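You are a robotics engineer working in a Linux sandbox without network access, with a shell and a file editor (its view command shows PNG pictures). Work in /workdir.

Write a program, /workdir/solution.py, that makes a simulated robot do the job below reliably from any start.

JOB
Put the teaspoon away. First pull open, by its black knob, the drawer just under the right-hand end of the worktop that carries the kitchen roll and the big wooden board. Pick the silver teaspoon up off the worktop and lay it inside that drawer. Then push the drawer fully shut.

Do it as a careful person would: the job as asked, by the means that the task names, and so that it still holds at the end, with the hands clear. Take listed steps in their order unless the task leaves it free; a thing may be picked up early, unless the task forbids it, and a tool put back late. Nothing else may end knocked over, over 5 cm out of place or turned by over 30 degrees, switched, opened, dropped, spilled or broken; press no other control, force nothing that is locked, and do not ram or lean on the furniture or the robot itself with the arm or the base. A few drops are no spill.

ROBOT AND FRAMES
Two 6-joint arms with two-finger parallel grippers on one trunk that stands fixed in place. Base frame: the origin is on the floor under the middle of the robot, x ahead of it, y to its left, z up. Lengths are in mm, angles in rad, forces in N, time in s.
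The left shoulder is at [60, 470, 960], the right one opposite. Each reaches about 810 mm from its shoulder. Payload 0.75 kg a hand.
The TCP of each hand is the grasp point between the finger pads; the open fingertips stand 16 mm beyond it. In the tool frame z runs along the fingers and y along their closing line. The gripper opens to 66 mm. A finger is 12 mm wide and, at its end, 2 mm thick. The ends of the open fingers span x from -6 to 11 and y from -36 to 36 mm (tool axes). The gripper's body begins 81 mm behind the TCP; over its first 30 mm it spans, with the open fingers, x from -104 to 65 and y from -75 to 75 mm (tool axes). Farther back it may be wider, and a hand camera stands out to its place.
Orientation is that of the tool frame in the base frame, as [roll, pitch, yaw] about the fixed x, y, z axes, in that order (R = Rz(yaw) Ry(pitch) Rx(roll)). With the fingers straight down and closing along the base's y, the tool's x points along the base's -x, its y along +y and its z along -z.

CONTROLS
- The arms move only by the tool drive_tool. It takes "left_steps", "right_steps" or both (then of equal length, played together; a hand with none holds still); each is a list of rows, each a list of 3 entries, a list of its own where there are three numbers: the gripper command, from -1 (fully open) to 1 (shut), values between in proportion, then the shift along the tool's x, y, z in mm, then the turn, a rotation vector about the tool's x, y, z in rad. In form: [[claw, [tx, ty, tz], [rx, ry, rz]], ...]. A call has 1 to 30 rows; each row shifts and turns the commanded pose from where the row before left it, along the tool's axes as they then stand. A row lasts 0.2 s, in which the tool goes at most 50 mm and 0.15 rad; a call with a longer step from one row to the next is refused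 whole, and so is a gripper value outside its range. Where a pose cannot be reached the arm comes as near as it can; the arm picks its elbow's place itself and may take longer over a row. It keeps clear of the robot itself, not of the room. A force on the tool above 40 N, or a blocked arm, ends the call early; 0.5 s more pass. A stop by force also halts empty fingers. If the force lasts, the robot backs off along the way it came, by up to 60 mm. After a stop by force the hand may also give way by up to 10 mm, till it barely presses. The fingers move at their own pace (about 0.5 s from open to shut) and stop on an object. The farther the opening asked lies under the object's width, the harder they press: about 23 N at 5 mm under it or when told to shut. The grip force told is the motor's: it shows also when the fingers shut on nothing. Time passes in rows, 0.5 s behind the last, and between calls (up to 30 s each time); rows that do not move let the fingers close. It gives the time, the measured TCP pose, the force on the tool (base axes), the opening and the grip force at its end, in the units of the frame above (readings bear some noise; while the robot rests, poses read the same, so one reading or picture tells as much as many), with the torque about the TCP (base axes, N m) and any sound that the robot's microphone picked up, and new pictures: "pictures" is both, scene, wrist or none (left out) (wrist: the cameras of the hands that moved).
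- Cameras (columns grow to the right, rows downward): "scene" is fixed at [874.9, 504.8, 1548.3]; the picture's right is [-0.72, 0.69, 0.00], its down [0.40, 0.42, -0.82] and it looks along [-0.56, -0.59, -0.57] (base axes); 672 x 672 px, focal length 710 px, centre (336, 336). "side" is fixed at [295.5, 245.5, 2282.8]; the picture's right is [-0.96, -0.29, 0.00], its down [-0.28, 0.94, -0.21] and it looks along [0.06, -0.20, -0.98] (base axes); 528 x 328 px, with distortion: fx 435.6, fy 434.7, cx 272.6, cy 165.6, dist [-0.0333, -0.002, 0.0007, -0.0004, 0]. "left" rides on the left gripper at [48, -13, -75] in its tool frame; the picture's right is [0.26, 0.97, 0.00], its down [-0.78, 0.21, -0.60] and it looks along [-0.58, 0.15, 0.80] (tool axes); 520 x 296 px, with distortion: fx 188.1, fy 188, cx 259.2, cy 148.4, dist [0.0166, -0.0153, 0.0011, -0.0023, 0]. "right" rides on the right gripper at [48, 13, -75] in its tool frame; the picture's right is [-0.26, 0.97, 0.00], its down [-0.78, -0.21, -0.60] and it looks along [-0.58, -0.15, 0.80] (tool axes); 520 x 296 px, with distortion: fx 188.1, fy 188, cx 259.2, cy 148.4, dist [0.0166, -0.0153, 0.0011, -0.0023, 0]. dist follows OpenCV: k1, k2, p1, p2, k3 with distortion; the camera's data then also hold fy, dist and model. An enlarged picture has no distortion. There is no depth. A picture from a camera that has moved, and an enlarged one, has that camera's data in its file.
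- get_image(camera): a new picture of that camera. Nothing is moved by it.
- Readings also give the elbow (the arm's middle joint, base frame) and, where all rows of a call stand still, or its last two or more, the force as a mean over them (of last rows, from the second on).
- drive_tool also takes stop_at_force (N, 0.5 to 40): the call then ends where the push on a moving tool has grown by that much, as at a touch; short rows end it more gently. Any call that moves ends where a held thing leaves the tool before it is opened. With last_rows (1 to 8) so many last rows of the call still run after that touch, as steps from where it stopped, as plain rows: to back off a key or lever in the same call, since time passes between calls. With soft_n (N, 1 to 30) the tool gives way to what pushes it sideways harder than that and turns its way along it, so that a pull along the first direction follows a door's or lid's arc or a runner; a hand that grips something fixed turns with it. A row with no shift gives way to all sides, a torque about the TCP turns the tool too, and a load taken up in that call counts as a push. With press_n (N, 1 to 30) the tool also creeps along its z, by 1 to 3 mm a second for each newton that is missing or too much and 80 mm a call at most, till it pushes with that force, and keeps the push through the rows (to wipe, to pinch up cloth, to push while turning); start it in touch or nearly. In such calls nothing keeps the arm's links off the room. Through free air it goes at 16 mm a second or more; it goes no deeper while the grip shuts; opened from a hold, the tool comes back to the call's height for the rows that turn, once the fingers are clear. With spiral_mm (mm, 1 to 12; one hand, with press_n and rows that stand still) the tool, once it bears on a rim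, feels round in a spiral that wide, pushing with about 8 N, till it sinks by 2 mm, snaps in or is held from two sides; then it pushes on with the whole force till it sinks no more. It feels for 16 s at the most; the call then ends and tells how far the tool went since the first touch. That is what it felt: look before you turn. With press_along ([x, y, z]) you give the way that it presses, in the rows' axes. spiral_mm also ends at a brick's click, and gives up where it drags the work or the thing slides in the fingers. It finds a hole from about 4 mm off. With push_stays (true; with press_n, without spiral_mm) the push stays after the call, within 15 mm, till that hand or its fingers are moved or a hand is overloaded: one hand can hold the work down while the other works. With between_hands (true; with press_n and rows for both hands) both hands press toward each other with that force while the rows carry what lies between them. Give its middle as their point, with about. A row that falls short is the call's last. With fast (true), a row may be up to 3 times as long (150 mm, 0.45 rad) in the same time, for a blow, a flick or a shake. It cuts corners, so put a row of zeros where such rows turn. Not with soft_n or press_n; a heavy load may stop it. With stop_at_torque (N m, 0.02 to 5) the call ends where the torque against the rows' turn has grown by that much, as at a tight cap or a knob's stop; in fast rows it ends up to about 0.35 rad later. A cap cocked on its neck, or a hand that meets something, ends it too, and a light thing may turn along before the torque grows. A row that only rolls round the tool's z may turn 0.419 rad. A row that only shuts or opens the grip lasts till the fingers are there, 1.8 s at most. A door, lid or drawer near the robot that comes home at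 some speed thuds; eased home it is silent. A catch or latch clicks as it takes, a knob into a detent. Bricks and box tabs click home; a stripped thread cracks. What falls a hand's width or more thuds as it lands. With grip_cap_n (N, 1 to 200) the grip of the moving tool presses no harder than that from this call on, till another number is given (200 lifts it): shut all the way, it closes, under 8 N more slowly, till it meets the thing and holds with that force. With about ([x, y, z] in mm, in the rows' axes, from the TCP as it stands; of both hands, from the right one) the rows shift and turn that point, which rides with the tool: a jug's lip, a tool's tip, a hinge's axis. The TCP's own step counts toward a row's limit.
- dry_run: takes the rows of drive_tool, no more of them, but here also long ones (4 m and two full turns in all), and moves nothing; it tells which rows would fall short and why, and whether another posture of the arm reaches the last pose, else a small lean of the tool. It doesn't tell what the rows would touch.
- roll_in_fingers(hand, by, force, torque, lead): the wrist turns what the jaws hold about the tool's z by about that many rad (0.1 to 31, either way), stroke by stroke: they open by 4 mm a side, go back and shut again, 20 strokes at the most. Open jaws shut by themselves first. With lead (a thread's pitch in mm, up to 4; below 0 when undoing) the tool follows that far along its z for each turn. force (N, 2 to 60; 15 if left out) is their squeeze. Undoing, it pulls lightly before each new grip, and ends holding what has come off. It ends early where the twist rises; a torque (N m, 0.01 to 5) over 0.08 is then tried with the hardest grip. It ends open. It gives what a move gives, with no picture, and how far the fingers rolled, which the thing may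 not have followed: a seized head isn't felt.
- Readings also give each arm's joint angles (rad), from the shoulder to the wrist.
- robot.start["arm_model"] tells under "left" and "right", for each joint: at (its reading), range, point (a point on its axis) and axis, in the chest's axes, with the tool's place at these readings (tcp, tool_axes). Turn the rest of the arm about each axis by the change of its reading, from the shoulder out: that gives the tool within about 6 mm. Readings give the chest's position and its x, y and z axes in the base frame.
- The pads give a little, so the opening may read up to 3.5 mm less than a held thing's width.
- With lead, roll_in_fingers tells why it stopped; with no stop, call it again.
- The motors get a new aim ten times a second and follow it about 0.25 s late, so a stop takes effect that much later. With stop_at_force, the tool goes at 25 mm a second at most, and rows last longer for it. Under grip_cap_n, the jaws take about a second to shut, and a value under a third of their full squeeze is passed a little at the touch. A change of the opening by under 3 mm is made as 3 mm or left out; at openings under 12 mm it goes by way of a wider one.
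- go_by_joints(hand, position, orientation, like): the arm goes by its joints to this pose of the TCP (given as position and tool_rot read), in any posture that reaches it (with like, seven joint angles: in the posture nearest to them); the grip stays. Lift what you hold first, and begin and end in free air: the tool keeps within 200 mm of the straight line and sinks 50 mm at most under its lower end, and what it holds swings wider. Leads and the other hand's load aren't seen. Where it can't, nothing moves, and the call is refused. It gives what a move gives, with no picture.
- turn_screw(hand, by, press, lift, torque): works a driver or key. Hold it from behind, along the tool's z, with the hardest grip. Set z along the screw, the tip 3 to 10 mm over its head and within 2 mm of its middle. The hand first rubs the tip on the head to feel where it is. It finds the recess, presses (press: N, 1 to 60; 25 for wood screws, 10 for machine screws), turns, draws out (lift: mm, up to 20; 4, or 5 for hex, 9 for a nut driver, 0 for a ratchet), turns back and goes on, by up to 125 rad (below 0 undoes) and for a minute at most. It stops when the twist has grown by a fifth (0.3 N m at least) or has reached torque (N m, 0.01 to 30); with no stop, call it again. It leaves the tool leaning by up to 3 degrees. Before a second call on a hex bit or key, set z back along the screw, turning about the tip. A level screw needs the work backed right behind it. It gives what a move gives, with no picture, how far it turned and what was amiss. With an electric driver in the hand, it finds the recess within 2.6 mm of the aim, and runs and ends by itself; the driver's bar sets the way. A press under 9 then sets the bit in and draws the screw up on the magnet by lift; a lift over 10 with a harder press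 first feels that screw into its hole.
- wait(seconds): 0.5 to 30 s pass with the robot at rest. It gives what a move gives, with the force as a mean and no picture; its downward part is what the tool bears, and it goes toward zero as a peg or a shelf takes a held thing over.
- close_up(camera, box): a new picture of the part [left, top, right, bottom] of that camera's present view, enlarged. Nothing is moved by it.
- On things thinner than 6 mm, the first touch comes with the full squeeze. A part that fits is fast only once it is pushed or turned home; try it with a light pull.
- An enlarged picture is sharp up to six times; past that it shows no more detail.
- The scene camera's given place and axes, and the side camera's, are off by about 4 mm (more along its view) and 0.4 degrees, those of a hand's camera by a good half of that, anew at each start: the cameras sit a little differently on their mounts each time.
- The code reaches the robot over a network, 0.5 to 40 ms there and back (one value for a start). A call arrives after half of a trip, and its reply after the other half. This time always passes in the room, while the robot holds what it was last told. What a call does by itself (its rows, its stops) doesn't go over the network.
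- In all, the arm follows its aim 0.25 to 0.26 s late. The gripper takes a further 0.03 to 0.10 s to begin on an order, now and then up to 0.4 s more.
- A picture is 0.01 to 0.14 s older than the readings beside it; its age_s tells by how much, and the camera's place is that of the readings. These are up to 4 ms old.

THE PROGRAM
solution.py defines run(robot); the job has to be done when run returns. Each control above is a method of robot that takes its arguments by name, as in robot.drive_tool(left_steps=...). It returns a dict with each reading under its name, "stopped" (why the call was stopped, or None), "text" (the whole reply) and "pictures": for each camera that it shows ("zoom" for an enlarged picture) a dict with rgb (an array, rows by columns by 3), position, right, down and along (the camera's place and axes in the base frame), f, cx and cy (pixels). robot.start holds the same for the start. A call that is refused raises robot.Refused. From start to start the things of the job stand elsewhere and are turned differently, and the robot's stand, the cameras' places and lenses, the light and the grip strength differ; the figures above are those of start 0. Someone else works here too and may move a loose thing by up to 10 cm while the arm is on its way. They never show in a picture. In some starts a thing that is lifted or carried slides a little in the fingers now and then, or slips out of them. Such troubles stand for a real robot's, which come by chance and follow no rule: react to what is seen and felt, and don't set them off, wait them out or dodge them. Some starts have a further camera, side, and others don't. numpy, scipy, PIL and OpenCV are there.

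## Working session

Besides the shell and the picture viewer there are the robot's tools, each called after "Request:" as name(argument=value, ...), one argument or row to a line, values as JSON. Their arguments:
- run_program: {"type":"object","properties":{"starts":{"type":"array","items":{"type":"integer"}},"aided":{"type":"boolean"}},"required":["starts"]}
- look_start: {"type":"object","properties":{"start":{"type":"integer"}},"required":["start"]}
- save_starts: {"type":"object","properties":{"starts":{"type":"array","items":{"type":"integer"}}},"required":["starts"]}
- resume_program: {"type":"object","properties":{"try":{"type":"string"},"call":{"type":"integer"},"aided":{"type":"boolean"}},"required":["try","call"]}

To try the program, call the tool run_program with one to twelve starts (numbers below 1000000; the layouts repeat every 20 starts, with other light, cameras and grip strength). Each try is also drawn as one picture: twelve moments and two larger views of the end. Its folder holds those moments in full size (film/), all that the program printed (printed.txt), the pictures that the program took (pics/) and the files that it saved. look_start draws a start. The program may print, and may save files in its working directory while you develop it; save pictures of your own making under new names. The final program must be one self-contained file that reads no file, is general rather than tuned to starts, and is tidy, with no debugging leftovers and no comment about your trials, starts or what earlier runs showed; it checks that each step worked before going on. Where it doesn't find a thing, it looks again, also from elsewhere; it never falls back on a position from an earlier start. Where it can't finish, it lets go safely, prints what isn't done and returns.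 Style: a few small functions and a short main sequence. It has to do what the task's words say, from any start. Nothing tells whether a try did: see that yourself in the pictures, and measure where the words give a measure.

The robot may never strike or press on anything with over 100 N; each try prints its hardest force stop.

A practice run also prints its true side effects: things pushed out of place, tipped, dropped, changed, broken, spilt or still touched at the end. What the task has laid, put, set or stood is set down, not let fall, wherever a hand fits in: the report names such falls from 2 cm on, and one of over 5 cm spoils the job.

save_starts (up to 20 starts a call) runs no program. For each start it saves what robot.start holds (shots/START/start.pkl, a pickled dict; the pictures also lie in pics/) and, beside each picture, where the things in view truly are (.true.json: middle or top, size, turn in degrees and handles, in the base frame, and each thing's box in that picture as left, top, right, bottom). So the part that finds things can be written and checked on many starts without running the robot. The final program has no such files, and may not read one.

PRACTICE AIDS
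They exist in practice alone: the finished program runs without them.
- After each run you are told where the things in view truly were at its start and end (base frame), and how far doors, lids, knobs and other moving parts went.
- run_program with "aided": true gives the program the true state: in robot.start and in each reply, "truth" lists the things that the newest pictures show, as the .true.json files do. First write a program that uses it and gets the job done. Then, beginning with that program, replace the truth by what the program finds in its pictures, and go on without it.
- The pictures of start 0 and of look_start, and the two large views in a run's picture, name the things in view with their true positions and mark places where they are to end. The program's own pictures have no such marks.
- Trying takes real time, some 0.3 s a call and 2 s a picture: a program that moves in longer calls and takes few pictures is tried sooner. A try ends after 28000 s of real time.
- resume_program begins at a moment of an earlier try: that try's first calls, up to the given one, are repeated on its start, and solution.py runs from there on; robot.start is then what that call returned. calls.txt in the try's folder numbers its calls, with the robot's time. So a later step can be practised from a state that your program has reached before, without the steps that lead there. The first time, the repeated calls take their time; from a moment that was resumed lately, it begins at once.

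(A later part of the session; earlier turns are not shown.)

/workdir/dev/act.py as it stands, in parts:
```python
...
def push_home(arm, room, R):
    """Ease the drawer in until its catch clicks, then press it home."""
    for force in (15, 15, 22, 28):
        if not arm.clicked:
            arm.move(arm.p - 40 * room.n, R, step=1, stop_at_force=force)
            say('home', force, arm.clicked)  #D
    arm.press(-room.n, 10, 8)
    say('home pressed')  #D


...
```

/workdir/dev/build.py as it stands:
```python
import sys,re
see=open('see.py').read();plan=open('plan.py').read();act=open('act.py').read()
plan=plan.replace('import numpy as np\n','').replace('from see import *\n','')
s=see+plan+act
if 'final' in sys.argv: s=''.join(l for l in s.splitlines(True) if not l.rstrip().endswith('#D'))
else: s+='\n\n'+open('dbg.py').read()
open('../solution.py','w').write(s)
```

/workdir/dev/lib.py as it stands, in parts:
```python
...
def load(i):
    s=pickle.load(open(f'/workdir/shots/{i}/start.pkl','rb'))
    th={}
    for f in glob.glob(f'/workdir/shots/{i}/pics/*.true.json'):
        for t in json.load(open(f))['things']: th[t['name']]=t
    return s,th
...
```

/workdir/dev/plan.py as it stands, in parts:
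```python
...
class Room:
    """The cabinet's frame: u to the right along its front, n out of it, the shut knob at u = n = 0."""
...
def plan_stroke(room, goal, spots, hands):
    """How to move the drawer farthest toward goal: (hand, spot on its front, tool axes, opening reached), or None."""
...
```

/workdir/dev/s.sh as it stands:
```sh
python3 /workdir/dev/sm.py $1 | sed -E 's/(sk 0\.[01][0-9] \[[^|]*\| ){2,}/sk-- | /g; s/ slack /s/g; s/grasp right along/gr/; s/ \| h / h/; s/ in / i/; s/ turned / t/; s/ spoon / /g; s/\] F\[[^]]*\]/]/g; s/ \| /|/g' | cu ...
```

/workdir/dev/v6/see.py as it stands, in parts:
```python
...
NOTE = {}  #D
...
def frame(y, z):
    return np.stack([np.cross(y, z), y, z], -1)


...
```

```bash
cd /workdir && for s in 218 38 318 322; do echo == $s; grep -n "## stroke" runs/081_start$s/trace.txt | tail -1 | cut -d: -f1 | xargs -I{} sed -n '{},$p' runs/081_start$s/trace.txt | cut -c1-230 | head -22; done
```

```text
== 218
## stroke right -130 133->0 slack 20 [-39.  18.]
157.5 r [ 367.   67. 1107.] F[-4. -4.  5.] w29.9 g0 q[ 0.17 -0.5   1.89  0.    1.77  0.  ]   | 133.0 spoon [ 82. -10. 743.] 50.0 13
159.6 r [ -26.  192. 1168.] F[18. -6. -7.] w29.9 g0 q[ 1.13  0.38  1.14 -1.21  1.28 -0.54]   | 133.0 spoon [ 82. -10. 743.] 50.0 13
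163.1 r [-71. 195. 821.] F[17. -4.  8.] w0.0 g26 q[ 1.11  0.97  1.32 -1.57  1.09  0.29]   | 133.0 spoon [ 82. -10. 743.] 50.0 13
163.8 r [-68. 193. 815.] F[-8.  4.  0.] w0.0 g26 q[ 1.11  0.97  1.34 -1.58  1.09  0.32]   | 133.0 spoon [ 82. -10. 743.] 50.0 13
165.6 r [-121.  162.  791.] F[22. -5.  9.] w0.0 g26 q[ 1.02  1.17  1.   -1.55  1.03  0.16]   | 133.0 spoon [ 82. -10. 743.] 50.0 13
168.3 r [-125.   49.  770.] F[-12.   7.  -7.] w0.0 g26 q[ 0.81  1.17  1.08 -1.74  0.83  0.24]   | 48.4 spoon [ 83. -94. 743.] 50.0 13
169.9 r [-125.   46.  770.] F[ 2.  0. -0.] w0.0 g26 q[ 0.8   1.17  1.08 -1.74  0.83  0.23]  STOP stopped in row 5 (right hand): the force on the tool changed by as much as was asked; the commanded pose now l | 44.9 spoon [ 83. -98
## home 15 False
173.2 r [-127.   45.  770.] F[3. 0. 1.] w0.0 g26 q[ 0.8   1.17  1.08 -1.76  0.81  0.25]  STOP stopped in row 14 (right hand): the force on the tool changed by as much as was asked; the commanded pose now  | 44.8 spoon [ 83. -98. 7
## home 15 False
175.9 r [-128.   45.  773.] F[13. -1.  5.] w0.0 g25 q[ 0.8   1.17  1.07 -1.76  0.82  0.25]  STOP stopped in row 11 (right hand): the force on the tool changed by as much as was asked; the commanded pose now  | 44.7 spoon [ 83. -98
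## home 22 False
182.4 r [-133.   24.  776.] F[18.  8.  8.] w0.0 g26 q[ 0.76  1.19  1.02 -1.75  0.8   0.23]   | 22.9 spoon [  83. -119.  743.] 50.0 13
## home 28 False
184.6 r [-131.    1.  777.] F[21.  6.  9.] w0.0 g26 q[ 0.73  1.19  1.01 -1.76  0.79  0.23] click  | 0.4 spoon [  83. -142.  743.] 50.0 13
## home pressed
186.3 r [-69.  46. 788.] F[-18.  -1. -12.] w0.0 g26 q[ 0.81  0.99  1.42 -1.83  0.9   0.44]   | 0.1 spoon [  83. -143.  743.] 50.0 13
190.0 r [ -31.   70. 1161.] F[-1. -1. -8.] w0.0 g26 q[ 0.87  0.29  1.31 -1.22  0.99 -0.53]   | 0.1 spoon [  83. -143.  743.] 50.0 13
192.1 r [ 382.   45. 1106.] F[-8. -6.  7.] w0.0 g26 q[ 0.04 -0.49  1.88 -0.01  1.76 -0.01]   | 0.1 spoon [  83. -143.  743.] 50.0 13
193.7 r [ 534.  -16. 1106.] F[-2. -4. -0.] w0.0 g26 q[-0.79 -0.49  1.89 -0.    1.77  0.  ]   | 0.1 spoon [  83. -143.  743.] 50.0 13
## scene knob 0.43 [  0.  -0. 785.]
== 38
## stroke right -130 143->0 slack 16 [-42.  15.]
167.8 r [ 366.   54. 1106.] F[-4. -2.  1.] w29.5 g0 q[ 0.19 -0.5   1.89  0.    1.77  0.  ]   | 144.2 spoon [ 80.   3. 743.] 69.0 13
170.0 r [ -21.  197. 1163.] F[18. -7. -6.] w29.5 g0 q[ 1.18  0.36  1.21 -1.27  1.25 -0.39]   | 144.2 spoon [ 80.   3. 743.] 69.0 13
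173.5 r [-63. 201. 816.] F[17. -5.  8.] w0.0 g26 q[ 1.15  0.99  1.36 -1.65  1.12  0.46]   | 144.2 spoon [ 80.   3. 743.] 69.0 13
174.3 r [-63. 200. 812.] F[16. -8.  7.] w0.0 g26 q[ 1.15  1.    1.35 -1.64  1.13  0.46]   | 144.2 spoon [ 80.   3. 743.] 69.0 13
176.0 r [-124.  173.  788.] F[22. -5. 10.] w0.0 g26 q[ 1.06  1.21  0.96 -1.6   1.06  0.27]   | 144.2 spoon [ 80.   3. 743.] 69.0 13
179.0 r [-124.   51.  764.] F[-20.   8. -12.] w0.0 g26 q[ 0.83  1.18  1.11 -1.83  0.86  0.41]   | 63.2 spoon [ 80. -78. 743.] 69.0 13
184.5 r [-123.   25.  768.] F[-2. -2.  0.] w0.0 g26 q[ 0.78  1.18  1.11 -1.89  0.84  0.47]  STOP stopped in row 25 (right hand): the force on the tool changed by as much as was asked; the commanded pose now  | 36.7 spoon [  80. -1
## home 15 False
187.7 r [-125.   25.  768.] F[ 8. -1.  4.] w0.0 g26 q[ 0.78  1.18  1.11 -1.91  0.83  0.47]  STOP stopped in row 13 (right hand): the force on the tool changed by as much as was asked; the commanded pose now  | 36.6 spoon [  80. -1
## home 15 False
192.6 r [-127.   19.  770.] F[-2. -0.  1.] w0.0 g26 q[ 0.77  1.18  1.11 -1.92  0.82  0.47]  STOP stopped in row 22 (right hand): the force on the tool changed by as much as was asked; the commanded pose now  | 30.8 spoon [  80. -1
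## home 22 False
199.4 r [-130.  -12.  776.] F[-12.  -1.  -4.] w0.0 g26 q[ 0.72  1.19  1.07 -1.93  0.79  0.45] click STOP stopped in row 30 (right hand): the force on the tool changed by as much as was asked; the commanded pose now  | 0.0 spoon [ 
## home 28 True
201.5 r [-134.  -12.  776.] F[12. 10.  4.] w0.0 g25 q[ 0.71  1.19  1.07 -1.96  0.76  0.46]   | -0.0 spoon [  79. -149.  743.] 69.0 18
## home pressed
203.3 r [-64.  18. 786.] F[-17.  -1. -13.] w0.0 g26 q[ 0.77  0.98  1.5  -2.03  0.91  0.67]   | 0.0 spoon [  79. -149.  743.] 69.0 18
207.0 r [ -28.   47. 1160.] F[-2. -1. -8.] w0.0 g25 q[ 0.83  0.23  1.42 -1.29  0.85 -0.4 ]   | 0.0 spoon [  79. -149.  743.] 69.0 18
209.2 r [ 386.   24. 1106.] F[-9. -7.  5.] w0.0 g26 q[ 0.02 -0.49  1.88 -0.01  1.76 -0.  ]   | 0.0 spoon [  79. -149.  743.] 69.0 18
210.9 r [ 534.  -35. 1107.] F[-2. -6.  3.] w0.0 g26 q[-0.79 -0.5   1.89  0.    1.77 -0.  ]   | 0.0 spoon [  79. -149.  743.] 69.0 18
## scene knob 0.39 [ -0.   0. 785.]
== 318
## stroke right -130 134->0 slack 21 [-39.  15.]
164.8 r [ 358.   62. 1106.] F[-2. -3.  2.] w30.0 g0 q[ 0.18 -0.5   1.89  0.    1.77  0.  ]   | 133.4 spoon [ 86.  -9. 743.] 69.0 18
167.0 r [ -24.  192. 1163.] F[18. -7. -6.] w30.0 g0 q[ 1.16  0.35  1.23 -1.28  1.28 -0.4 ]   | 133.4 spoon [ 86.  -9. 743.] 69.0 18
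170.5 r [-66. 195. 816.] F[16. -4.  8.] w0.0 g18 q[ 1.13  0.98  1.36 -1.61  1.15  0.41]   | 133.4 spoon [ 86.  -9. 743.] 69.0 18
171.3 r [-67. 195. 812.] F[13. -3.  8.] w0.0 g19 q[ 1.13  0.99  1.36 -1.62  1.15  0.44]   | 133.4 spoon [ 86.  -9. 743.] 69.0 18
173.0 r [-124.  162.  788.] F[22. -5. 10.] w0.0 g19 q[ 1.04  1.19  1.01 -1.6   1.08  0.27]   | 133.4 spoon [ 86.  -9. 743.] 69.0 18
175.7 r [-125.   52.  767.] F[-19.   8. -11.] w0.0 g18 q[ 0.83  1.18  1.11 -1.81  0.9   0.38]   | 54.2 spoon [ 86. -88. 743.] 69.0 18
182.5 r [-125.   14.  770.] F[-1. -0.  0.] w0.0 g20 q[ 0.76  1.18  1.11 -1.86  0.86  0.42] click STOP stopped in row 30 (right hand): the force on the tool changed by as much as was asked; the commanded pose now  | 0.0 spoon [  86
## home 15 True
184.6 r [-127.   -2.  769.] F[18.  7.  6.] w0.0 g19 q[ 0.72  1.18  1.11 -1.9   0.81  0.43]   | -0.0 spoon [  86. -145.  743.] 69.0 18
## home pressed
186.3 r [-64.  38. 781.] F[-15.  -0. -12.] w0.0 g19 q[ 0.81  0.99  1.5  -1.95  0.95  0.63]   | -0.0 spoon [  86. -145.  743.] 69.0 18
190.1 r [ -24.   65. 1154.] F[-0. -2. -8.] w0.0 g19 q[ 0.87  0.22  1.45 -1.31  0.94 -0.38]   | -0.0 spoon [  86. -145.  743.] 69.0 18
192.2 r [ 374.   37. 1107.] F[-9. -7.  6.] w0.0 g19 q[ 0.03 -0.49  1.88 -0.    1.76 -0.01]   | -0.0 spoon [  86. -145.  743.] 69.0 18
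193.9 r [ 525.  -26. 1106.] F[-1. -8.  4.] w0.0 g19 q[-0.79 -0.49  1.89  0.    1.77  0.  ]   | -0.0 spoon [  86. -145.  743.] 69.0 18
## scene knob 0.46 [  0.   0. 785.]
== 322
## stroke right -130 289->0 slack 27 [-33.  15.]
103.3 r [ 309.  201. 1106.] F[-1. -2. -0.] w30.0 g0 q[ 0.22 -0.5   1.89  0.    1.77  0.  ]   | 292.4 spoon [ 86. 135. 743.] 71.0 18
105.5 r [ -32.  353. 1165.] F[16. -8. -5.] w30.0 g0 q[ 1.25  0.35  1.23 -1.29  1.48 -0.41]   | 292.4 spoon [ 86. 135. 743.] 71.0 18
109.0 r [-74. 356. 817.] F[13. -5.  7.] w0.0 g25 q[ 1.22  0.98  1.37 -1.48  1.3   0.36]   | 292.4 spoon [ 86. 135. 743.] 71.0 18
109.7 r [-75. 357. 814.] F[15. -7.  8.] w0.0 g25 q[ 1.22  0.99  1.36 -1.47  1.3   0.36]   | 292.4 spoon [ 86. 135. 743.] 71.0 18
111.4 r [-126.  320.  787.] F[17. -6.  9.] w0.0 g25 q[ 1.11  1.15  1.1  -1.5   1.23  0.26]   | 292.4 spoon [ 86. 135. 743.] 71.0 18
116.7 r [-131.   52.  776.] F[17. 10.  6.] w0.0 g25 q[ 0.58  1.11  1.23 -1.96  0.81  0.42]   | 71.4 spoon [ 84. -86. 743.] 71.0 18
123.2 r [-133.   12.  779.] F[16. 11.  8.] w0.0 g24 q[ 0.52  1.16  1.13 -1.97  0.79  0.39]   | 31.5 spoon [  83. -126.  743.] 71.0 18
## home 15 False
129.8 r [-137.  -20.  782.] F[-1. -0. -1.] w0.0 g25 q[ 0.46  1.18  1.06 -1.99  0.72  0.36] click STOP stopped in row 30 (right hand): the force on the tool changed by as much as was asked; the commanded pose now  | 0.0 spoon [  83
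## home 15 True
131.9 r [-145.  -20.  785.] F[23. 17. 10.] w0.0 g26 q[ 0.46  1.19  1.03 -1.99  0.68  0.35]   | -0.0 spoon [  83. -161.  743.] 72.0 18
## home pressed
133.6 r [-81.  25. 794.] F[-15.  -5. -13.] w0.0 g25 q[ 0.52  0.97  1.49 -2.11  0.84  0.58]   | 0.0 spoon [  83. -161.  743.] 72.0 18
137.3 r [ -52.   62. 1168.] F[-1. -2. -6.] w0.0 g25 q[ 0.57  0.24  1.39 -1.26  0.77 -0.55]   | 0.0 spoon [  83. -161.  743.] 72.0 18
139.4 r [ 351.  147. 1106.] F[-8. -8.  6.] w0.0 g25 q[-0.11 -0.49  1.88 -0.01  1.76 -0.  ]   | 0.0 spoon [  83. -161.  743.] 72.0 18
140.9 r [ 480.  103. 1106.] F[-0. -6.  2.] w0.0 g25 q[-0.79 -0.49  1.88  0.    1.77  0.  ]   | 0.0 spoon [  83. -161.  743.] 72.0 18
## scene knob 0.42 [  0.   0. 785.]
```

Request:
run_program(
  starts=[330,331,332,333,334,335,336,337,338,339,340,341],
  aided=true,
)

```text
start 330: the program ran to its end; ended at 167 s after 93 calls; force stops 0; side effects: none; picture: runs/082_start330/film.png
truly, at the start (base frame, mm): cutlery drawer middle [710.0, -236.0, 763.0], slid to 0.0 (shut 0.0, open 410.0); teaspoon middle [553.0, -175.0, 917.0], turned -75.0 degrees; magnetic planner middle [-76.0, -952.0, 1070.0], turned 135.0 degrees
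truly, at the end (base frame, mm): cutlery drawer middle [710.0, -236.0, 763.0], slid to 0.1 (shut 0.0, open 410.0); teaspoon middle [602.0, -239.0, 743.0], turned -162.0 degrees; far1 drawer top [761.0, -287.0, 736.0], turned -135.0 degrees; magnetic planner middle [-76.0, -952.0, 1070.0], turned 135.0 degrees
truly, parts that move: cutlery drawer slides from 0 (shut) to 410 (open) mm: 0 at the start, 0 to 277.6 on the way, 0.1 at the end; cereal cupboard door turns from 0 (shut) to 100 (open) degrees: 0 at the start, 0 to 0 on the way, 0 at the end; utensil drawer slides from 0 (shut) to 410 (open) mm: 0 at the start, 0 to 0 on the way, 0 at the end

start 331: the program ran to its end; ended at 187 s after 101 calls; force stops 0; side effects: none; picture: runs/082_start331/film.png
truly, at the start (base frame, mm): cutlery drawer middle [745.0, -272.0, 763.0], slid to 0.0 (shut 0.0, open 410.0); teaspoon middle [576.0, -240.0, 917.0], turned -165.0 degrees; magnetic planner middle [-40.0, -988.0, 1070.0], turned 135.0 degrees
truly, at the end (base frame, mm): cutlery drawer middle [745.0, -272.0, 763.0], slid to 0.0 (shut 0.0, open 410.0); teaspoon middle [656.0, -291.0, 743.0], turned -105.0 degrees; magnetic planner middle [-40.0, -988.0, 1070.0], turned 135.0 degrees
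truly, parts that move: cutlery drawer slides from 0 (shut) to 410 (open) mm: 0 at the start, 0 to 277.4 on the way, 0 at the end; cereal cupboard door turns from 0 (shut) to 100 (open) degrees: 0 at the start, 0 to 0 on the way, 0 at the end

start 332: the program ran to its end; ended at 236 s after 138 calls; force stops 2, the hardest at 53 N; side effects: none; picture: runs/082_start332/film.png
truly, at the start (base frame, mm): cutlery drawer middle [675.0, -272.0, 763.0], slid to 0.0 (shut 0.0, open 410.0); teaspoon middle [622.0, -209.0, 917.0], turned -39.0 degrees; toddler beaker middle [467.0, -368.0, 953.0], turned -135.0 degrees
truly, at the end (base frame, mm): cutlery drawer middle [675.0, -272.0, 763.0], slid to -0.0 (shut 0.0, open 410.0); teaspoon middle [586.0, -275.0, 743.0], turned 29.0 degrees; toddler beaker middle [467.0, -368.0, 953.0], turned -135.0 degrees
truly, parts that move: cutlery drawer slides from 0 (shut) to 410 (open) mm: 0 at the start, 0 to 250.7 on the way, -0 at the end; cereal cupboard door turns from 0 (shut) to 100 (open) degrees: 0 at the start, 0 to 0 on the way, 0 at the end; utensil drawer slides from 0 (shut) to 410 (open) mm: 0 at the start, 0 to 0 on the way, 0 at the end

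start 333: the program ran to its end; ended at 216 s after 122 calls; force stops 1, the hardest at 49 N; side effects: none; picture: runs/082_start333/film.png
truly, at the start (base frame, mm): cutlery drawer middle [710.0, -236.0, 763.0], slid to 0.0 (shut 0.0, open 410.0); teaspoon middle [679.0, -269.0, 917.0], turned -90.0 degrees; toddler beaker middle [639.0, -469.0, 953.0], turned -135.0 degrees
truly, at the end (base frame, mm): cutlery drawer middle [710.0, -236.0, 763.0], slid to 0.0 (shut 0.0, open 410.0); teaspoon middle [607.0, -254.0, 743.0], turned -138.0 degrees; magnetic planner middle [-76.0, -952.0, 1070.0], turned 135.0 degrees
truly, parts that move: cutlery drawer slides from 0 (shut) to 410 (open) mm: 0 at the start, 0 to 275.2 on the way, 0 at the end; cereal cupboard door turns from 0 (shut) to 100 (open) degrees: 0 at the start, 0 to 0 on the way, 0 at the end

start 334: the program ran to its end; ended at 221 s after 124 calls; force stops 0; side effects: none; picture: runs/082_start334/film.png
truly, at the start (base frame, mm): cutlery drawer middle [710.0, -307.0, 763.0], slid to 0.0 (shut 0.0, open 410.0); teaspoon middle [659.0, -270.0, 917.0], turned -102.0 degrees; toddler beaker middle [517.0, -418.0, 953.0], turned -135.0 degrees
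truly, at the end (base frame, mm): cutlery drawer middle [710.0, -307.0, 763.0], slid to 0.0 (shut 0.0, open 410.0); teaspoon middle [607.0, -306.0, 743.0], turned -157.0 degrees; toddler beaker middle [517.0, -418.0, 953.0], turned -135.0 degrees
truly, parts that move: cutlery drawer slides from 0 (shut) to 410 (open) mm: 0 at the start, 0 to 277.8 on the way, 0 at the end; cereal cupboard door turns from 0 (shut) to 100 (open) degrees: 0 at the start, 0 to 0 on the way, 0 at the end

start 335: the program ran to its end; ended at 221 s after 124 calls; force stops 0; side effects: none; picture: runs/082_start335/film.png
truly, at the start (base frame, mm): cutlery drawer middle [710.0, -307.0, 763.0], slid to 0.0 (shut 0.0, open 410.0); teaspoon middle [617.0, -185.0, 917.0], turned 139.0 degrees; toddler beaker middle [570.0, -420.0, 953.0], turned -135.0 degrees
truly, at the end (base frame, mm): cutlery drawer middle [710.0, -307.0, 763.0], slid to 0.0 (shut 0.0, open 410.0); teaspoon middle [616.0, -329.0, 743.0], turned -123.0 degrees; toddler beaker middle [570.0, -420.0, 953.0], turned -135.0 degrees
truly, parts that move: cutlery drawer slides from 0 (shut) to 410 (open) mm: 0 at the start, 0 to 275.2 on the way, 0 at the end; cereal cupboard door turns from 0 (shut) to 100 (open) degrees: 0 at the start, 0 to 0 on the way, 0 at the end; utensil drawer slides from 0 (shut) to 410 (open) mm: 0 at the start, 0 to 0 on the way, 0 at the end

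start 336: the program ran to its end; ended at 189 s after 99 calls; force stops 1, the hardest at 40 N; side effects: none; picture: runs/082_start336/film.png
truly, at the start (base frame, mm): cutlery drawer middle [675.0, -272.0, 763.0], slid to 0.0 (shut 0.0, open 410.0); teaspoon middle [540.0, -194.0, 917.0], turned -80.0 degrees; toddler beaker middle [579.0, -480.0, 953.0], turned -135.0 degrees
truly, at the end (base frame, mm): cutlery drawer middle [675.0, -272.0, 763.0], slid to -0.0 (shut 0.0, open 410.0); teaspoon middle [562.0, -262.0, 743.0], turned -137.0 degrees; toddler beaker middle [579.0, -480.0, 953.0], turned -135.0 degrees
truly, parts that move: cutlery drawer slides from 0 (shut) to 410 (open) mm: 0 at the start, 0 to 246.4 on the way, -0 at the end; cereal cupboard door turns from 0 (shut) to 100 (open) degrees: 0 at the start, 0 to 0 on the way, 0 at the end

start 337: the program ran to its end; ended at 205 s after 112 calls; force stops 3, the hardest at 48 N; side effects: none; picture: runs/082_start337/film.png
truly, at the start (base frame, mm): cutlery drawer middle [710.0, -236.0, 763.0], slid to 0.0 (shut 0.0, open 410.0); teaspoon middle [672.0, -230.0, 917.0], turned -31.0 degrees; toddler beaker middle [603.0, -316.0, 953.0], turned -135.0 degrees
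truly, at the end (base frame, mm): cutlery drawer middle [710.0, -236.0, 763.0], slid to 0.0 (shut 0.0, open 410.0); teaspoon middle [636.0, -248.0, 743.0], turned 31.0 degrees; magnetic planner middle [-76.0, -952.0, 1070.0], turned 135.0 degrees
truly, parts that move: cutlery drawer slides from 0 (shut) to 410 (open) mm: 0 at the start, 0 to 275.4 on the way, 0 at the end; cereal cupboard door turns from 0 (shut) to 100 (open) degrees: 0 at the start, 0 to 0 on the way, 0 at the end

start 338: the program ran to its end; ended at 276 s after 162 calls; force stops 1, the hardest at 50 N; side effects: none; picture: runs/082_start338/film.png
truly, at the start (base frame, mm): cutlery drawer middle [710.0, -378.0, 763.0], slid to 0.0 (shut 0.0, open 410.0); teaspoon middle [598.0, -494.0, 917.0], turned 37.0 degrees
truly, at the end (base frame, mm): cutlery drawer middle [710.0, -378.0, 763.0], slid to -0.0 (shut 0.0, open 410.0); teaspoon middle [621.0, -390.0, 743.0], turned 44.0 degrees
truly, parts that move: cutlery drawer slides from 0 (shut) to 410 (open) mm: 0 at the start, 0 to 275.7 on the way, -0 at the end; cereal cupboard door turns from 0 (shut) to 100 (open) degrees: 0 at the start, 0 to 0 on the way, 0 at the end; utensil drawer slides from 0 (shut) to 410 (open) mm: 0 at the start, 0 to 0 on the way, 0 at the end

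start 339: the program ran to its end; ended at 268 s after 152 calls; force stops 4, the hardest at 57 N; side effects: none; picture: runs/082_start339/film.png
truly, at the start (base frame, mm): cutlery drawer middle [710.0, -236.0, 763.0], slid to 0.0 (shut 0.0, open 410.0); teaspoon middle [598.0, -81.0, 917.0], turned 28.0 degrees
truly, at the end (base frame, mm): cutlery drawer middle [710.0, -236.0, 763.0], slid to 0.0 (shut 0.0, open 410.0); teaspoon middle [621.0, -266.0, 743.0], turned 43.0 degrees
truly, parts that move: cutlery drawer slides from 0 (shut) to 410 (open) mm: 0 at the start, 0 to 273.3 on the way, 0 at the end; cereal cupboard door turns from 0 (shut) to 100 (open) degrees: 0 at the start, 0 to 0 on the way, 0 at the end

start 340: the program ran to its end; ended at 186 s after 100 calls; force stops 1, the hardest at 40 N; side effects: none; picture: runs/082_start340/film.png
truly, at the start (base frame, mm): cutlery drawer middle [745.0, -272.0, 763.0], slid to 0.0 (shut 0.0, open 410.0); teaspoon middle [598.0, -169.0, 917.0], turned 12.0 degrees; magnetic planner middle [-40.0, -988.0, 1070.0], turned 135.0 degrees
truly, at the end (base frame, mm): cutlery drawer middle [745.0, -272.0, 763.0], slid to 0.0 (shut 0.0, open 410.0); teaspoon middle [623.0, -281.0, 743.0], turned 55.0 degrees; toddler beaker middle [525.0, -355.0, 953.0], turned -135.0 degrees
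truly, parts that move: cutlery drawer slides from 0 (shut) to 410 (open) mm: 0 at the start, 0 to 273.4 on the way, 0 at the end; cereal cupboard door turns from 0 (shut) to 100 (open) degrees: 0 at the start, 0 to 0 on the way, 0 at the end

start 341: the program ran to its end; ended at 189 s after 100 calls; force stops 1, the hardest at 40 N; side effects: none; picture: runs/082_start341/film.png
truly, at the start (base frame, mm): cutlery drawer middle [745.0, -272.0, 763.0], slid to 0.0 (shut 0.0, open 410.0); teaspoon middle [634.0, -160.0, 917.0], turned -109.0 degrees; toddler beaker middle [524.0, -354.0, 953.0], turned -135.0 degrees
truly, at the end (base frame, mm): cutlery drawer middle [745.0, -272.0, 763.0], slid to 0.0 (shut 0.0, open 410.0); teaspoon middle [646.0, -288.0, 743.0], turned -134.0 degrees; toddler beaker middle [524.0, -354.0, 953.0], turned -135.0 degrees; magnetic planner middle [-40.0, -988.0, 1070.0], turned 135.0 degrees
truly, parts that move: cutlery drawer slides from 0 (shut) to 410 (open) mm: 0 at the start, 0 to 277.3 on the way, 0 at the end; cereal cupboard door turns from 0 (shut) to 100 (open) degrees: 0 at the start, 0 to 0 on the way, 0 at the end
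```

```bash
cd /workdir/dev && ./s.sh 082 2600 | grep -E "start33[289]" ; for s in $(seq 330 341); do echo $s $(grep -a "## home" ../runs/082_start$s/trace.txt | tr -d '#' | sed 's/home//g' | tr '\n' ' ') $(cat ../runs/082_start$s/printed.txt); done
```

```text
082_start332 camera scene [110 -0.8 110 -0.8]|sk 0.47 [2.7 0.8/0.0|right 0 0->144s18 [-27 21]|hk 49 39 46 47 47|w27.7 [5.1 2.1 10.8]|lean -0.20 2.3/1.7|!F 53 N|tug 0 5.6/4.0|hk 34 39 47 47 47|w27.5 [5.4 1.8 9.4]|lean -0.20 2.1/1.6|!F 49 N|tug 1 36.6/35.6|follow 53.9/54.0|pull 144.0/144.6|sk 0.46 [-0 144/144.8|left 0 144->260s25 [33 12]|hk 45 34 40|w26.0 [-1.2 4 6.3]|pull 251.8/250.1|sk 0.50 [-0 249.9/250.7|scene 0.73 [-7 -133] 320.0|gr 0s34,30 [21 -15 0 16 13] view -0.70|hs 0.75 [-13 0.5 0 ] -2.0 |hs 0.74 [2 -2.5 0 ] 2.0 |down [1 -4.4 9 ] w31.9 [ 1 -132 917.] -39.0 0|lay u 80 turn 180s30 h0+12 i0 t2s41 rot 1.5|!the held thing left the tool; the commanded pose is now the|drawer 0.00 0 0|drawer 0.10 [71 -37] 36.0|scene 0.72 [25 -54] 316.0|grasp right along 0s32,30 [12 -15 0 10 6] view -0.80|hs 0.77 [-10 -2.5 0 ] -2.0 |hs 0.72 [-1 0.5 0 ] 0.0 |down [1.3 -4 7.1] w32.6 [ 33 -54 917.] -43.0 5|lay u 80 turn 180s30|h 0+12 in 0 turned 2s64 rot 1.6|touch [-1.2 -0.7 2.7] w2.0 [ 70 113 746.] 40.0 88|drawer 0.88 [64 102] 28.0|drawer 0.79 [70 100] 28.0|left -130 250->56s31 [24 12]|sk 0.48 [0.2 58.4/58.5|right 130 58->0s20 [0 30]|home 15 True/-0.0|home pressed/-0.0|sk 0.47 [0 0/-0.0 
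082_start338 camera scene [110 -0.8 110 -0.8]|sk 0.54 [-3.9 -0.7/0.0|right 0 0->190s21 [-24 21]|hk 54 44 48|w26.9 [6.6 -2.1 7.4]|lean -0.20 1.6/1.3|!the held thing left the tool; the commanded pose is now the|tug 0 56.1/0.0|hk 38 40 49 49 50|w27.3 [3.1 -2.1 8.9]|lean -0.20 2.2/1.8|!F 50 N|tug 1 105.9/104.0|follow 139.2/137.4|pull 189.6/188.6|sk 0.61 [-0.6 190.4/188.8|left 0 190->285s30 [33 9]|hk 48 40 46 50|w26.8 [-2.6 6 6.1]|pull 279.2/274.6|sk 0.62 [-0.2 278/275.1|scene 0.68 [161 -217] 36.0|gr 0s28,44 [6 -30 -10 -5 3] view -0.84|hs 0.76 [-1 -2.5 0 ] -2.0 |hs 0.13 [15.5 5 0 ] 0.0 |drawer 0.00 0 0|drawer 0.00 0 0|scene 0.73 [69 -189] 40.0|grasp right along 0s31,44 [15 30 0 -1 15] view -0.71|hs 0.66 [0.5 -1 0 ] -2.0 |hs 0.64 [0.5 0.5 0 ] 0.0 |down [1.3 2.6 6.4] w31.9 [ 64 -189 917.] 40.0 0|lay u 80 turn 180s44 h0+12 i0 t2s46 rot 0.1|!the held thing left the tool; the commanded pose is now the|drawer 0.00 0 0|drawer 0.00 0 0|side 0.57 [83 -122] 40.0|grasp right along -12s28,44 [3 30 0 0 3] view -0.84|hs 0.68 [0.5 -10 0 ] 0.0 |hs 0.61 [-1 -2.5 0 ] 0.0 |down [6.2 2 6.8] w32.1 [ 84 -126 917.] 40.0 13|lay u 80 turn 180s44|h 0+12 in 0 turned 2s73 rot 0.1|touch [0.1 -0.9 0.4] w5.6 [ 67 127 744.] 44.0 17|drawer 0.84 [71 125] 44.0|drawer 0.82 [67 125] 44.0|left -130 278->124s22 [15 12]|sk 0.60 [0.2 133.6/132.2|right -130 134->0s22 [-39 15]|home 15 False/23.8|home 15 False/23.7|home 22 False/23.4|home 28 True/-0.0|home pressed/-0.0|sk 0.54 [0 0/-0.0 
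082_start339 camera scene [110 -1.3 110 -0.8]|sk 0.35 [-3.1 2.2/0.0|right 0 0->127s20 [-39 18]|hk 47 28 41 44 44|w25.8 [1.2 -1.3 7 ]|lean -0.13 0.6/1.3|!F 47 N|tug 0 4.8/0.6|hk 33 33 46 46 46|w26.4 [-0.9 -1.5 9.7]|lean -0.12 0.1/1.4|!F 52 N|tug 1 7.1/6.9|follow 1.7/1.1|hk 28 41 34 41 44 46|w25.8 [-0.2 -2 7.5]|lean -0.12 1.0/1.2|!F 57 N|tug 1 5.5/1.9|hk 31 34 46 47 46|w25.8 [0.1 -1.8 8 ]|lean -0.12 1.2/1.3|!F 57 N|tug 1 11.6/9.2|follow 2.5/1.1|sk 0.35 [0 0/0.1|left 0 0->222s4 [0 18]|hk 49 57 55|w29.0 [3.2 -0.3 9.4]|lean -0.20 -0.3/0.1|tug 0 26.9/27.5|pull 221.9/222.5|sk 0.44 [-1.8 224.7/223.0|left 0 225->285s28 [33 15]|hk 50 45 51|w26.8 [-1.9 0.4 7.2]|pull 278.2/273.2|sk 0.46 [-2.3 274.6/273.3|scene 0.69 [-30 -24] 28.0|gr -12s30,24 [24 -15 0 -3 24] view -0.59|hs 0.41 [15.5 21.5 0 ] 2.0 |hs 0.51 [2 -2.5 0 ] -2.0 |down [-6 -1.4 16 ] w32.0 [-37 -22 917.] 28.0 0|lay u 80 turn 180s42 h0+12 i80 t2s9 rot 0.3|touch [-0.4 -1.2 4.7] w5.6 [ 77 112 743.] 43.0 4|drawer 0.83 [81 108] 44.0|drawer 0.77 [77 110] 40.0|left -130 275->61s21 [24 12]|sk 0.37 [-0.6 62.8/62.4|right 130 63->0s21 [-24 21]|home 15 True/-0.0|home pressed/-0.0|sk 0.35 [0 0/0.0 
330 15 False 15 True pressed
331 15 True pressed
332 15 True pressed
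333 15 True pressed
334 15 False 15 True pressed
335 15 True pressed
336 15 False 15 True pressed
337 15 True pressed
338 15 False 15 False 22 False 28 True pressed
339 15 True pressed
340 15 True pressed
341 15 True pressed
```

```bash
cd /workdir/dev && cat > t47.py <<'E'
from lib import *
from plan import *
import see,plan
for i,ops in ((18,(125,135,145)),(2,(270,285,295)),(7,(160,175))):
    s,th=load(i);k,n,u=lib_frame(th) if 0 else __import__('lib').frame(th)
    r=Room(k,n)
    for o in ops:
        r.opening=o;out=[]
        for sp in (130,-130):
            p=plan_stroke(r,0,[sp],['right']);out.append(see.NOTE['stroke'] if p else None)
        print(i,out)
E
python3 t47.py; grep -ah "## home\|## stroke right" ../runs/0[5-7]*_start*18/trace.txt ../runs/0[5-7]*_start{38,58}/trace.txt 2>/dev/null | tr -d '#' | tr '\n' ' ' | cut -c1-1500
```

```text
18 ['right 130 125->56 slack 20 [-24.  36.]', 'right -130 125->0 slack 22 [-39.  15.]']
18 ['right 130 135->60 slack 21 [-21.  36.]', 'right -130 135->0 slack 20 [-39.  18.]']
18 ['right 130 145->64 slack 20 [-12.  36.]', 'right -130 145->0 slack 20 [-39.  18.]']
2 ['right 130 270->0 slack 12 [ 3. 36.]', 'right -130 270->0 slack 27 [-33.  15.]']
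2 ['right 130 285->0 slack 5 [ 3. 39.]', 'right -130 285->0 slack 27 [-33.  15.]']
2 ['right 130 295->0 slack 2 [ 0. 39.]', 'right -130 295->0 slack 27 [-33.  15.]']
7 ['right 130 160->0 slack 21 [-24.  21.]', 'right -130 160->53 slack 5 [-48.  21.]']
7 ['right 130 175->0 slack 20 [-21.  24.]', 'right -130 175->58 slack 3 [-48.  21.]']
 stroke right 0->222 slack 20 [-15.  21.]  stroke right 133->59 slack 20 [-24.  36.]  stroke right 67->0 slack 21 [-24.  21.]  home 15 True 
```

```bash
cd /workdir/dev && sed -i 's/for force in (15, 15, 22, 28):/for force in (15, 15, 22, 28, 28):/' act.py && python3 build.py
```

```text
(no output)
```

Request:
run_program(
  starts=[342,343,345,346,347,348,349,350,351,352,353,354],
  aided=true,
)

```text
start 342: the program ran to its end; ended at 156 s after 86 calls; force stops 0; side effects: none; picture: runs/083_start342/film.png
truly, at the start (base frame, mm): cutlery drawer middle [781.0, -519.0, 763.0], slid to 0.0 (shut 0.0, open 410.0); teaspoon middle [671.0, -483.0, 917.0], turned 118.0 degrees
truly, at the end (base frame, mm): cutlery drawer middle [781.0, -519.0, 763.0], slid to 0.0 (shut 0.0, open 410.0); teaspoon middle [673.0, -538.0, 743.0], turned 68.0 degrees; coffee pod middle [162.0, 940.0, 939.0], turned -135.0 degrees; coffee pod middle [212.0, 990.0, 939.0], turned -135.0 degrees; toddler beaker middle [588.0, -684.0, 953.0], turned -135.0 degrees
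truly, parts that move: cutlery drawer slides from 0 (shut) to 410 (open) mm: 0 at the start, 0 to 291.8 on the way, 0 at the end; cereal cupboard door turns from 0 (shut) to 100 (open) degrees: 0 at the start, 0 to 0 on the way, 0 at the end; utensil drawer slides from 0 (shut) to 410 (open) mm: 0 at the start, 0 to 0 on the way, 0 at the end

start 343: the program ran to its end; ended at 136 s after 75 calls; force stops 2, the hardest at 46 N; side effects: none; picture: runs/083_start343/film.png
truly, at the start (base frame, mm): cutlery drawer middle [710.0, -165.0, 763.0], slid to 0.0 (shut 0.0, open 410.0); teaspoon middle [628.0, -199.0, 917.0], turned -14.0 degrees; magnetic planner middle [-75.0, -882.0, 1070.0], turned 135.0 degrees
truly, at the end (base frame, mm): cutlery drawer middle [710.0, -165.0, 763.0], slid to 0.0 (shut 0.0, open 410.0); teaspoon middle [641.0, -158.0, 743.0], turned 46.0 degrees; magnetic planner middle [-75.0, -882.0, 1070.0], turned 135.0 degrees
truly, parts that move: cutlery drawer slides from 0 (shut) to 410 (open) mm: 0 at the start, 0 to 285.9 on the way, 0 at the end; cereal cupboard door turns from 0 (shut) to 100 (open) degrees: 0 at the start, 0 to 0 on the way, 0 at the end; utensil drawer slides from 0 (shut) to 410 (open) mm: 0 at the start, 0 to 0 on the way, 0 at the end

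start 345: the program ran to its end; ended at 181 s after 95 calls; force stops 0; side effects: none; picture: runs/083_start345/film.png
truly, at the start (base frame, mm): cutlery drawer middle [710.0, -236.0, 763.0], slid to 0.0 (shut 0.0, open 410.0); teaspoon middle [612.0, -203.0, 917.0], turned -77.0 degrees; magnetic planner middle [-76.0, -952.0, 1070.0], turned 135.0 degrees
truly, at the end (base frame, mm): cutlery drawer middle [710.0, -236.0, 763.0], slid to 0.0 (shut 0.0, open 410.0); teaspoon middle [582.0, -293.0, 743.0], turned 25.0 degrees; toddler beaker middle [508.0, -339.0, 953.0], turned -135.0 degrees; magnetic planner middle [-76.0, -952.0, 1070.0], turned 135.0 degrees
truly, parts that move: cutlery drawer slides from 0 (shut) to 410 (open) mm: 0 at the start, 0 to 278.4 on the way, 0 at the end; cereal cupboard door turns from 0 (shut) to 100 (open) degrees: 0 at the start, 0 to 0 on the way, 0 at the end

start 346: the program ran to its end; ended at 260 s after 146 calls; force stops 4, the hardest at 54 N; side effects: none; picture: runs/083_start346/film.png
truly, at the start (base frame, mm): cutlery drawer middle [710.0, -236.0, 763.0], slid to 0.0 (shut 0.0, open 410.0); teaspoon middle [607.0, -93.0, 917.0], turned 160.0 degrees
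truly, at the end (base frame, mm): cutlery drawer middle [710.0, -236.0, 763.0], slid to 0.0 (shut 0.0, open 410.0); teaspoon middle [608.0, -236.0, 743.0], turned -113.0 degrees; far1 drawer top [761.0, -287.0, 736.0], turned -135.0 degrees; magnetic planner middle [-76.0, -952.0, 1070.0], turned 135.0 degrees
truly, parts that move: cutlery drawer slides from 0 (shut) to 410 (open) mm: 0 at the start, 0 to 276.5 on the way, 0 at the end; cereal cupboard door turns from 0 (shut) to 100 (open) degrees: 0 at the start, 0 to 0 on the way, 0 at the end; utensil drawer slides from 0 (shut) to 410 (open) mm: 0 at the start, 0 to 0 on the way, 0 at the end

start 347: the program ran to its end; ended at 168 s after 91 calls; force stops 0; side effects: none; picture: runs/083_start347/film.png
truly, at the start (base frame, mm): cutlery drawer middle [781.0, -378.0, 763.0], slid to 0.0 (shut 0.0, open 410.0); teaspoon middle [679.0, -245.0, 917.0], turned 170.0 degrees; toddler beaker middle [556.0, -457.0, 953.0], turned -135.0 degrees
truly, at the end (base frame, mm): cutlery drawer middle [781.0, -378.0, 763.0], slid to 0.0 (shut 0.0, open 410.0); teaspoon middle [677.0, -379.0, 743.0], turned -130.0 degrees; far1 drawer top [832.0, -429.0, 736.0], turned -135.0 degrees; toddler beaker middle [556.0, -457.0, 953.0], turned -135.0 degrees
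truly, parts that move: cutlery drawer slides from 0 (shut) to 410 (open) mm: 0 at the start, 0 to 274.7 on the way, 0 at the end; cereal cupboard door turns from 0 (shut) to 100 (open) degrees: 0 at the start, 0 to 0 on the way, 0 at the end

start 348: the program ran to its end; ended at 168 s after 91 calls; force stops 0; side effects: none; picture: runs/083_start348/film.png
truly, at the start (base frame, mm): cutlery drawer middle [710.0, -236.0, 763.0], slid to 0.0 (shut 0.0, open 410.0); teaspoon middle [528.0, -227.0, 917.0], turned 114.0 degrees; magnetic planner middle [-76.0, -952.0, 1070.0], turned 135.0 degrees
truly, at the end (base frame, mm): cutlery drawer middle [710.0, -236.0, 763.0], slid to 0.0 (shut 0.0, open 410.0); teaspoon middle [593.0, -260.0, 743.0], turned 44.0 degrees; far1 drawer top [761.0, -287.0, 736.0], turned -135.0 degrees; magnetic planner middle [-76.0, -952.0, 1070.0], turned 135.0 degrees
truly, parts that move: cutlery drawer slides from 0 (shut) to 410 (open) mm: 0 at the start, 0 to 278.5 on the way, 0 at the end; cereal cupboard door turns from 0 (shut) to 100 (open) degrees: 0 at the start, 0 to 0 on the way, 0 at the end; utensil drawer slides from 0 (shut) to 410 (open) mm: 0 at the start, 0 to 0 on the way, 0 at the end

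start 349: the program ran to its end; ended at 183 s after 99 calls; force stops 1, the hardest at 50 N; side effects: none; picture: runs/083_start349/film.png
truly, at the start (base frame, mm): cutlery drawer middle [781.0, -236.0, 763.0], slid to 0.0 (shut 0.0, open 410.0); teaspoon middle [647.0, -107.0, 917.0], turned -140.0 degrees; magnetic planner middle [-5.0, -952.0, 1070.0], turned 135.0 degrees; toddler beaker middle [595.0, -395.0, 953.0], turned -135.0 degrees
truly, at the end (base frame, mm): cutlery drawer middle [781.0, -236.0, 763.0], slid to 0.0 (shut 0.0, open 410.0); teaspoon middle [653.0, -289.0, 743.0], turned -131.0 degrees; magnetic planner middle [-5.0, -952.0, 1070.0], turned 135.0 degrees
truly, parts that move: cutlery drawer slides from 0 (shut) to 410 (open) mm: 0 at the start, 0 to 278.1 on the way, 0 at the end; cereal cupboard door turns from 0 (shut) to 100 (open) degrees: 0 at the start, 0 to 0 on the way, 0 at the end

start 350: the program ran to its end; ended at 225 s after 128 calls; force stops 4, the hardest at 46 N; side effects: none; picture: runs/083_start350/film.png
truly, at the start (base frame, mm): cutlery drawer middle [710.0, -236.0, 763.0], slid to 0.0 (shut 0.0, open 410.0); teaspoon middle [553.0, -175.0, 917.0], turned -75.0 degrees; magnetic planner middle [-76.0, -952.0, 1070.0], turned 135.0 degrees
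truly, at the end (base frame, mm): cutlery drawer middle [710.0, -236.0, 763.0], slid to 0.0 (shut 0.0, open 410.0); teaspoon middle [613.0, -252.0, 743.0], turned -162.0 degrees; magnetic planner middle [-76.0, -952.0, 1070.0], turned 135.0 degrees
truly, parts that move: cutlery drawer slides from 0 (shut) to 410 (open) mm: 0 at the start, 0 to 274.5 on the way, 0 at the end; cereal cupboard door turns from 0 (shut) to 100 (open) degrees: 0 at the start, 0 to 0 on the way, 0 at the end; utensil drawer slides from 0 (shut) to 410 (open) mm: 0 at the start, 0 to 0 on the way, 0 at the end

start 351: the program ran to its end; ended at 192 s after 103 calls; force stops 1, the hardest at 40 N; side effects: none; picture: runs/083_start351/film.png
truly, at the start (base frame, mm): cutlery drawer middle [745.0, -272.0, 763.0], slid to 0.0 (shut 0.0, open 410.0); teaspoon middle [576.0, -240.0, 917.0], turned -165.0 degrees; magnetic planner middle [-40.0, -988.0, 1070.0], turned 135.0 degrees
truly, at the end (base frame, mm): cutlery drawer middle [745.0, -272.0, 763.0], slid to 0.0 (shut 0.0, open 410.0); teaspoon middle [653.0, -295.0, 743.0], turned -131.0 degrees; magnetic planner middle [-40.0, -988.0, 1070.0], turned 135.0 degrees
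truly, parts that move: cutlery drawer slides from 0 (shut) to 410 (open) mm: 0 at the start, 0 to 276.2 on the way, 0 at the end; cereal cupboard door turns from 0 (shut) to 100 (open) degrees: 0 at the start, 0 to 0 on the way, 0 at the end

start 352: the program ran to its end; ended at 223 s after 126 calls; force stops 1, the hardest at 40 N; side effects: none; picture: runs/083_start352/film.png
truly, at the start (base frame, mm): cutlery drawer middle [675.0, -272.0, 763.0], slid to 0.0 (shut 0.0, open 410.0); teaspoon middle [622.0, -209.0, 917.0], turned -39.0 degrees; toddler beaker middle [467.0, -368.0, 953.0], turned -135.0 degrees
truly, at the end (base frame, mm): cutlery drawer middle [675.0, -272.0, 763.0], slid to 0.0 (shut 0.0, open 410.0); teaspoon middle [582.0, -259.0, 743.0], turned 51.0 degrees; toddler beaker middle [467.0, -368.0, 953.0], turned -135.0 degrees
truly, parts that move: cutlery drawer slides from 0 (shut) to 410 (open) mm: 0 at the start, 0 to 258.9 on the way, 0 at the end; cereal cupboard door turns from 0 (shut) to 100 (open) degrees: 0 at the start, 0 to 0 on the way, 0 at the end; utensil drawer slides from 0 (shut) to 410 (open) mm: 0 at the start, 0 to 0 on the way, 0 at the end

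start 353: the program ran to its end; ended at 187 s after 96 calls; force stops 1, the hardest at 40 N; side effects: none; picture: runs/083_start353/film.png
truly, at the start (base frame, mm): cutlery drawer middle [710.0, -236.0, 763.0], slid to 0.0 (shut 0.0, open 410.0); teaspoon middle [679.0, -269.0, 917.0], turned -90.0 degrees; magnetic planner middle [-75.0, -952.0, 1070.0], turned 135.0 degrees
truly, at the end (base frame, mm): cutlery drawer middle [710.0, -236.0, 763.0], slid to 0.0 (shut 0.0, open 410.0); teaspoon middle [560.0, -289.0, 743.0], turned 15.0 degrees; magnetic planner middle [-75.0, -952.0, 1070.0], turned 135.0 degrees
truly, parts that move: cutlery drawer slides from 0 (shut) to 410 (open) mm: 0 at the start, 0 to 275 on the way, 0 at the end; cereal cupboard door turns from 0 (shut) to 100 (open) degrees: 0 at the start, 0 to 0 on the way, 0 at the end

start 354: the program ran to its end; ended at 185 s after 99 calls; force stops 1, the hardest at 40 N; side effects: none; picture: runs/083_start354/film.png
truly, at the start (base frame, mm): cutlery drawer middle [710.0, -307.0, 763.0], slid to 0.0 (shut 0.0, open 410.0); teaspoon middle [659.0, -270.0, 917.0], turned -102.0 degrees; magnetic planner middle [-76.0, -1023.0, 1070.0], turned 135.0 degrees; toddler beaker middle [517.0, -418.0, 953.0], turned -135.0 degrees
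truly, at the end (base frame, mm): cutlery drawer middle [710.0, -307.0, 763.0], slid to 0.0 (shut 0.0, open 410.0); teaspoon middle [613.0, -324.0, 743.0], turned -138.0 degrees; toddler beaker middle [517.0, -418.0, 953.0], turned -135.0 degrees
truly, parts that move: cutlery drawer slides from 0 (shut) to 410 (open) mm: 0 at the start, 0 to 275.3 on the way, 0 at the end; cereal cupboard door turns from 0 (shut) to 100 (open) degrees: 0 at the start, 0 to 0 on the way, 0 at the end
```

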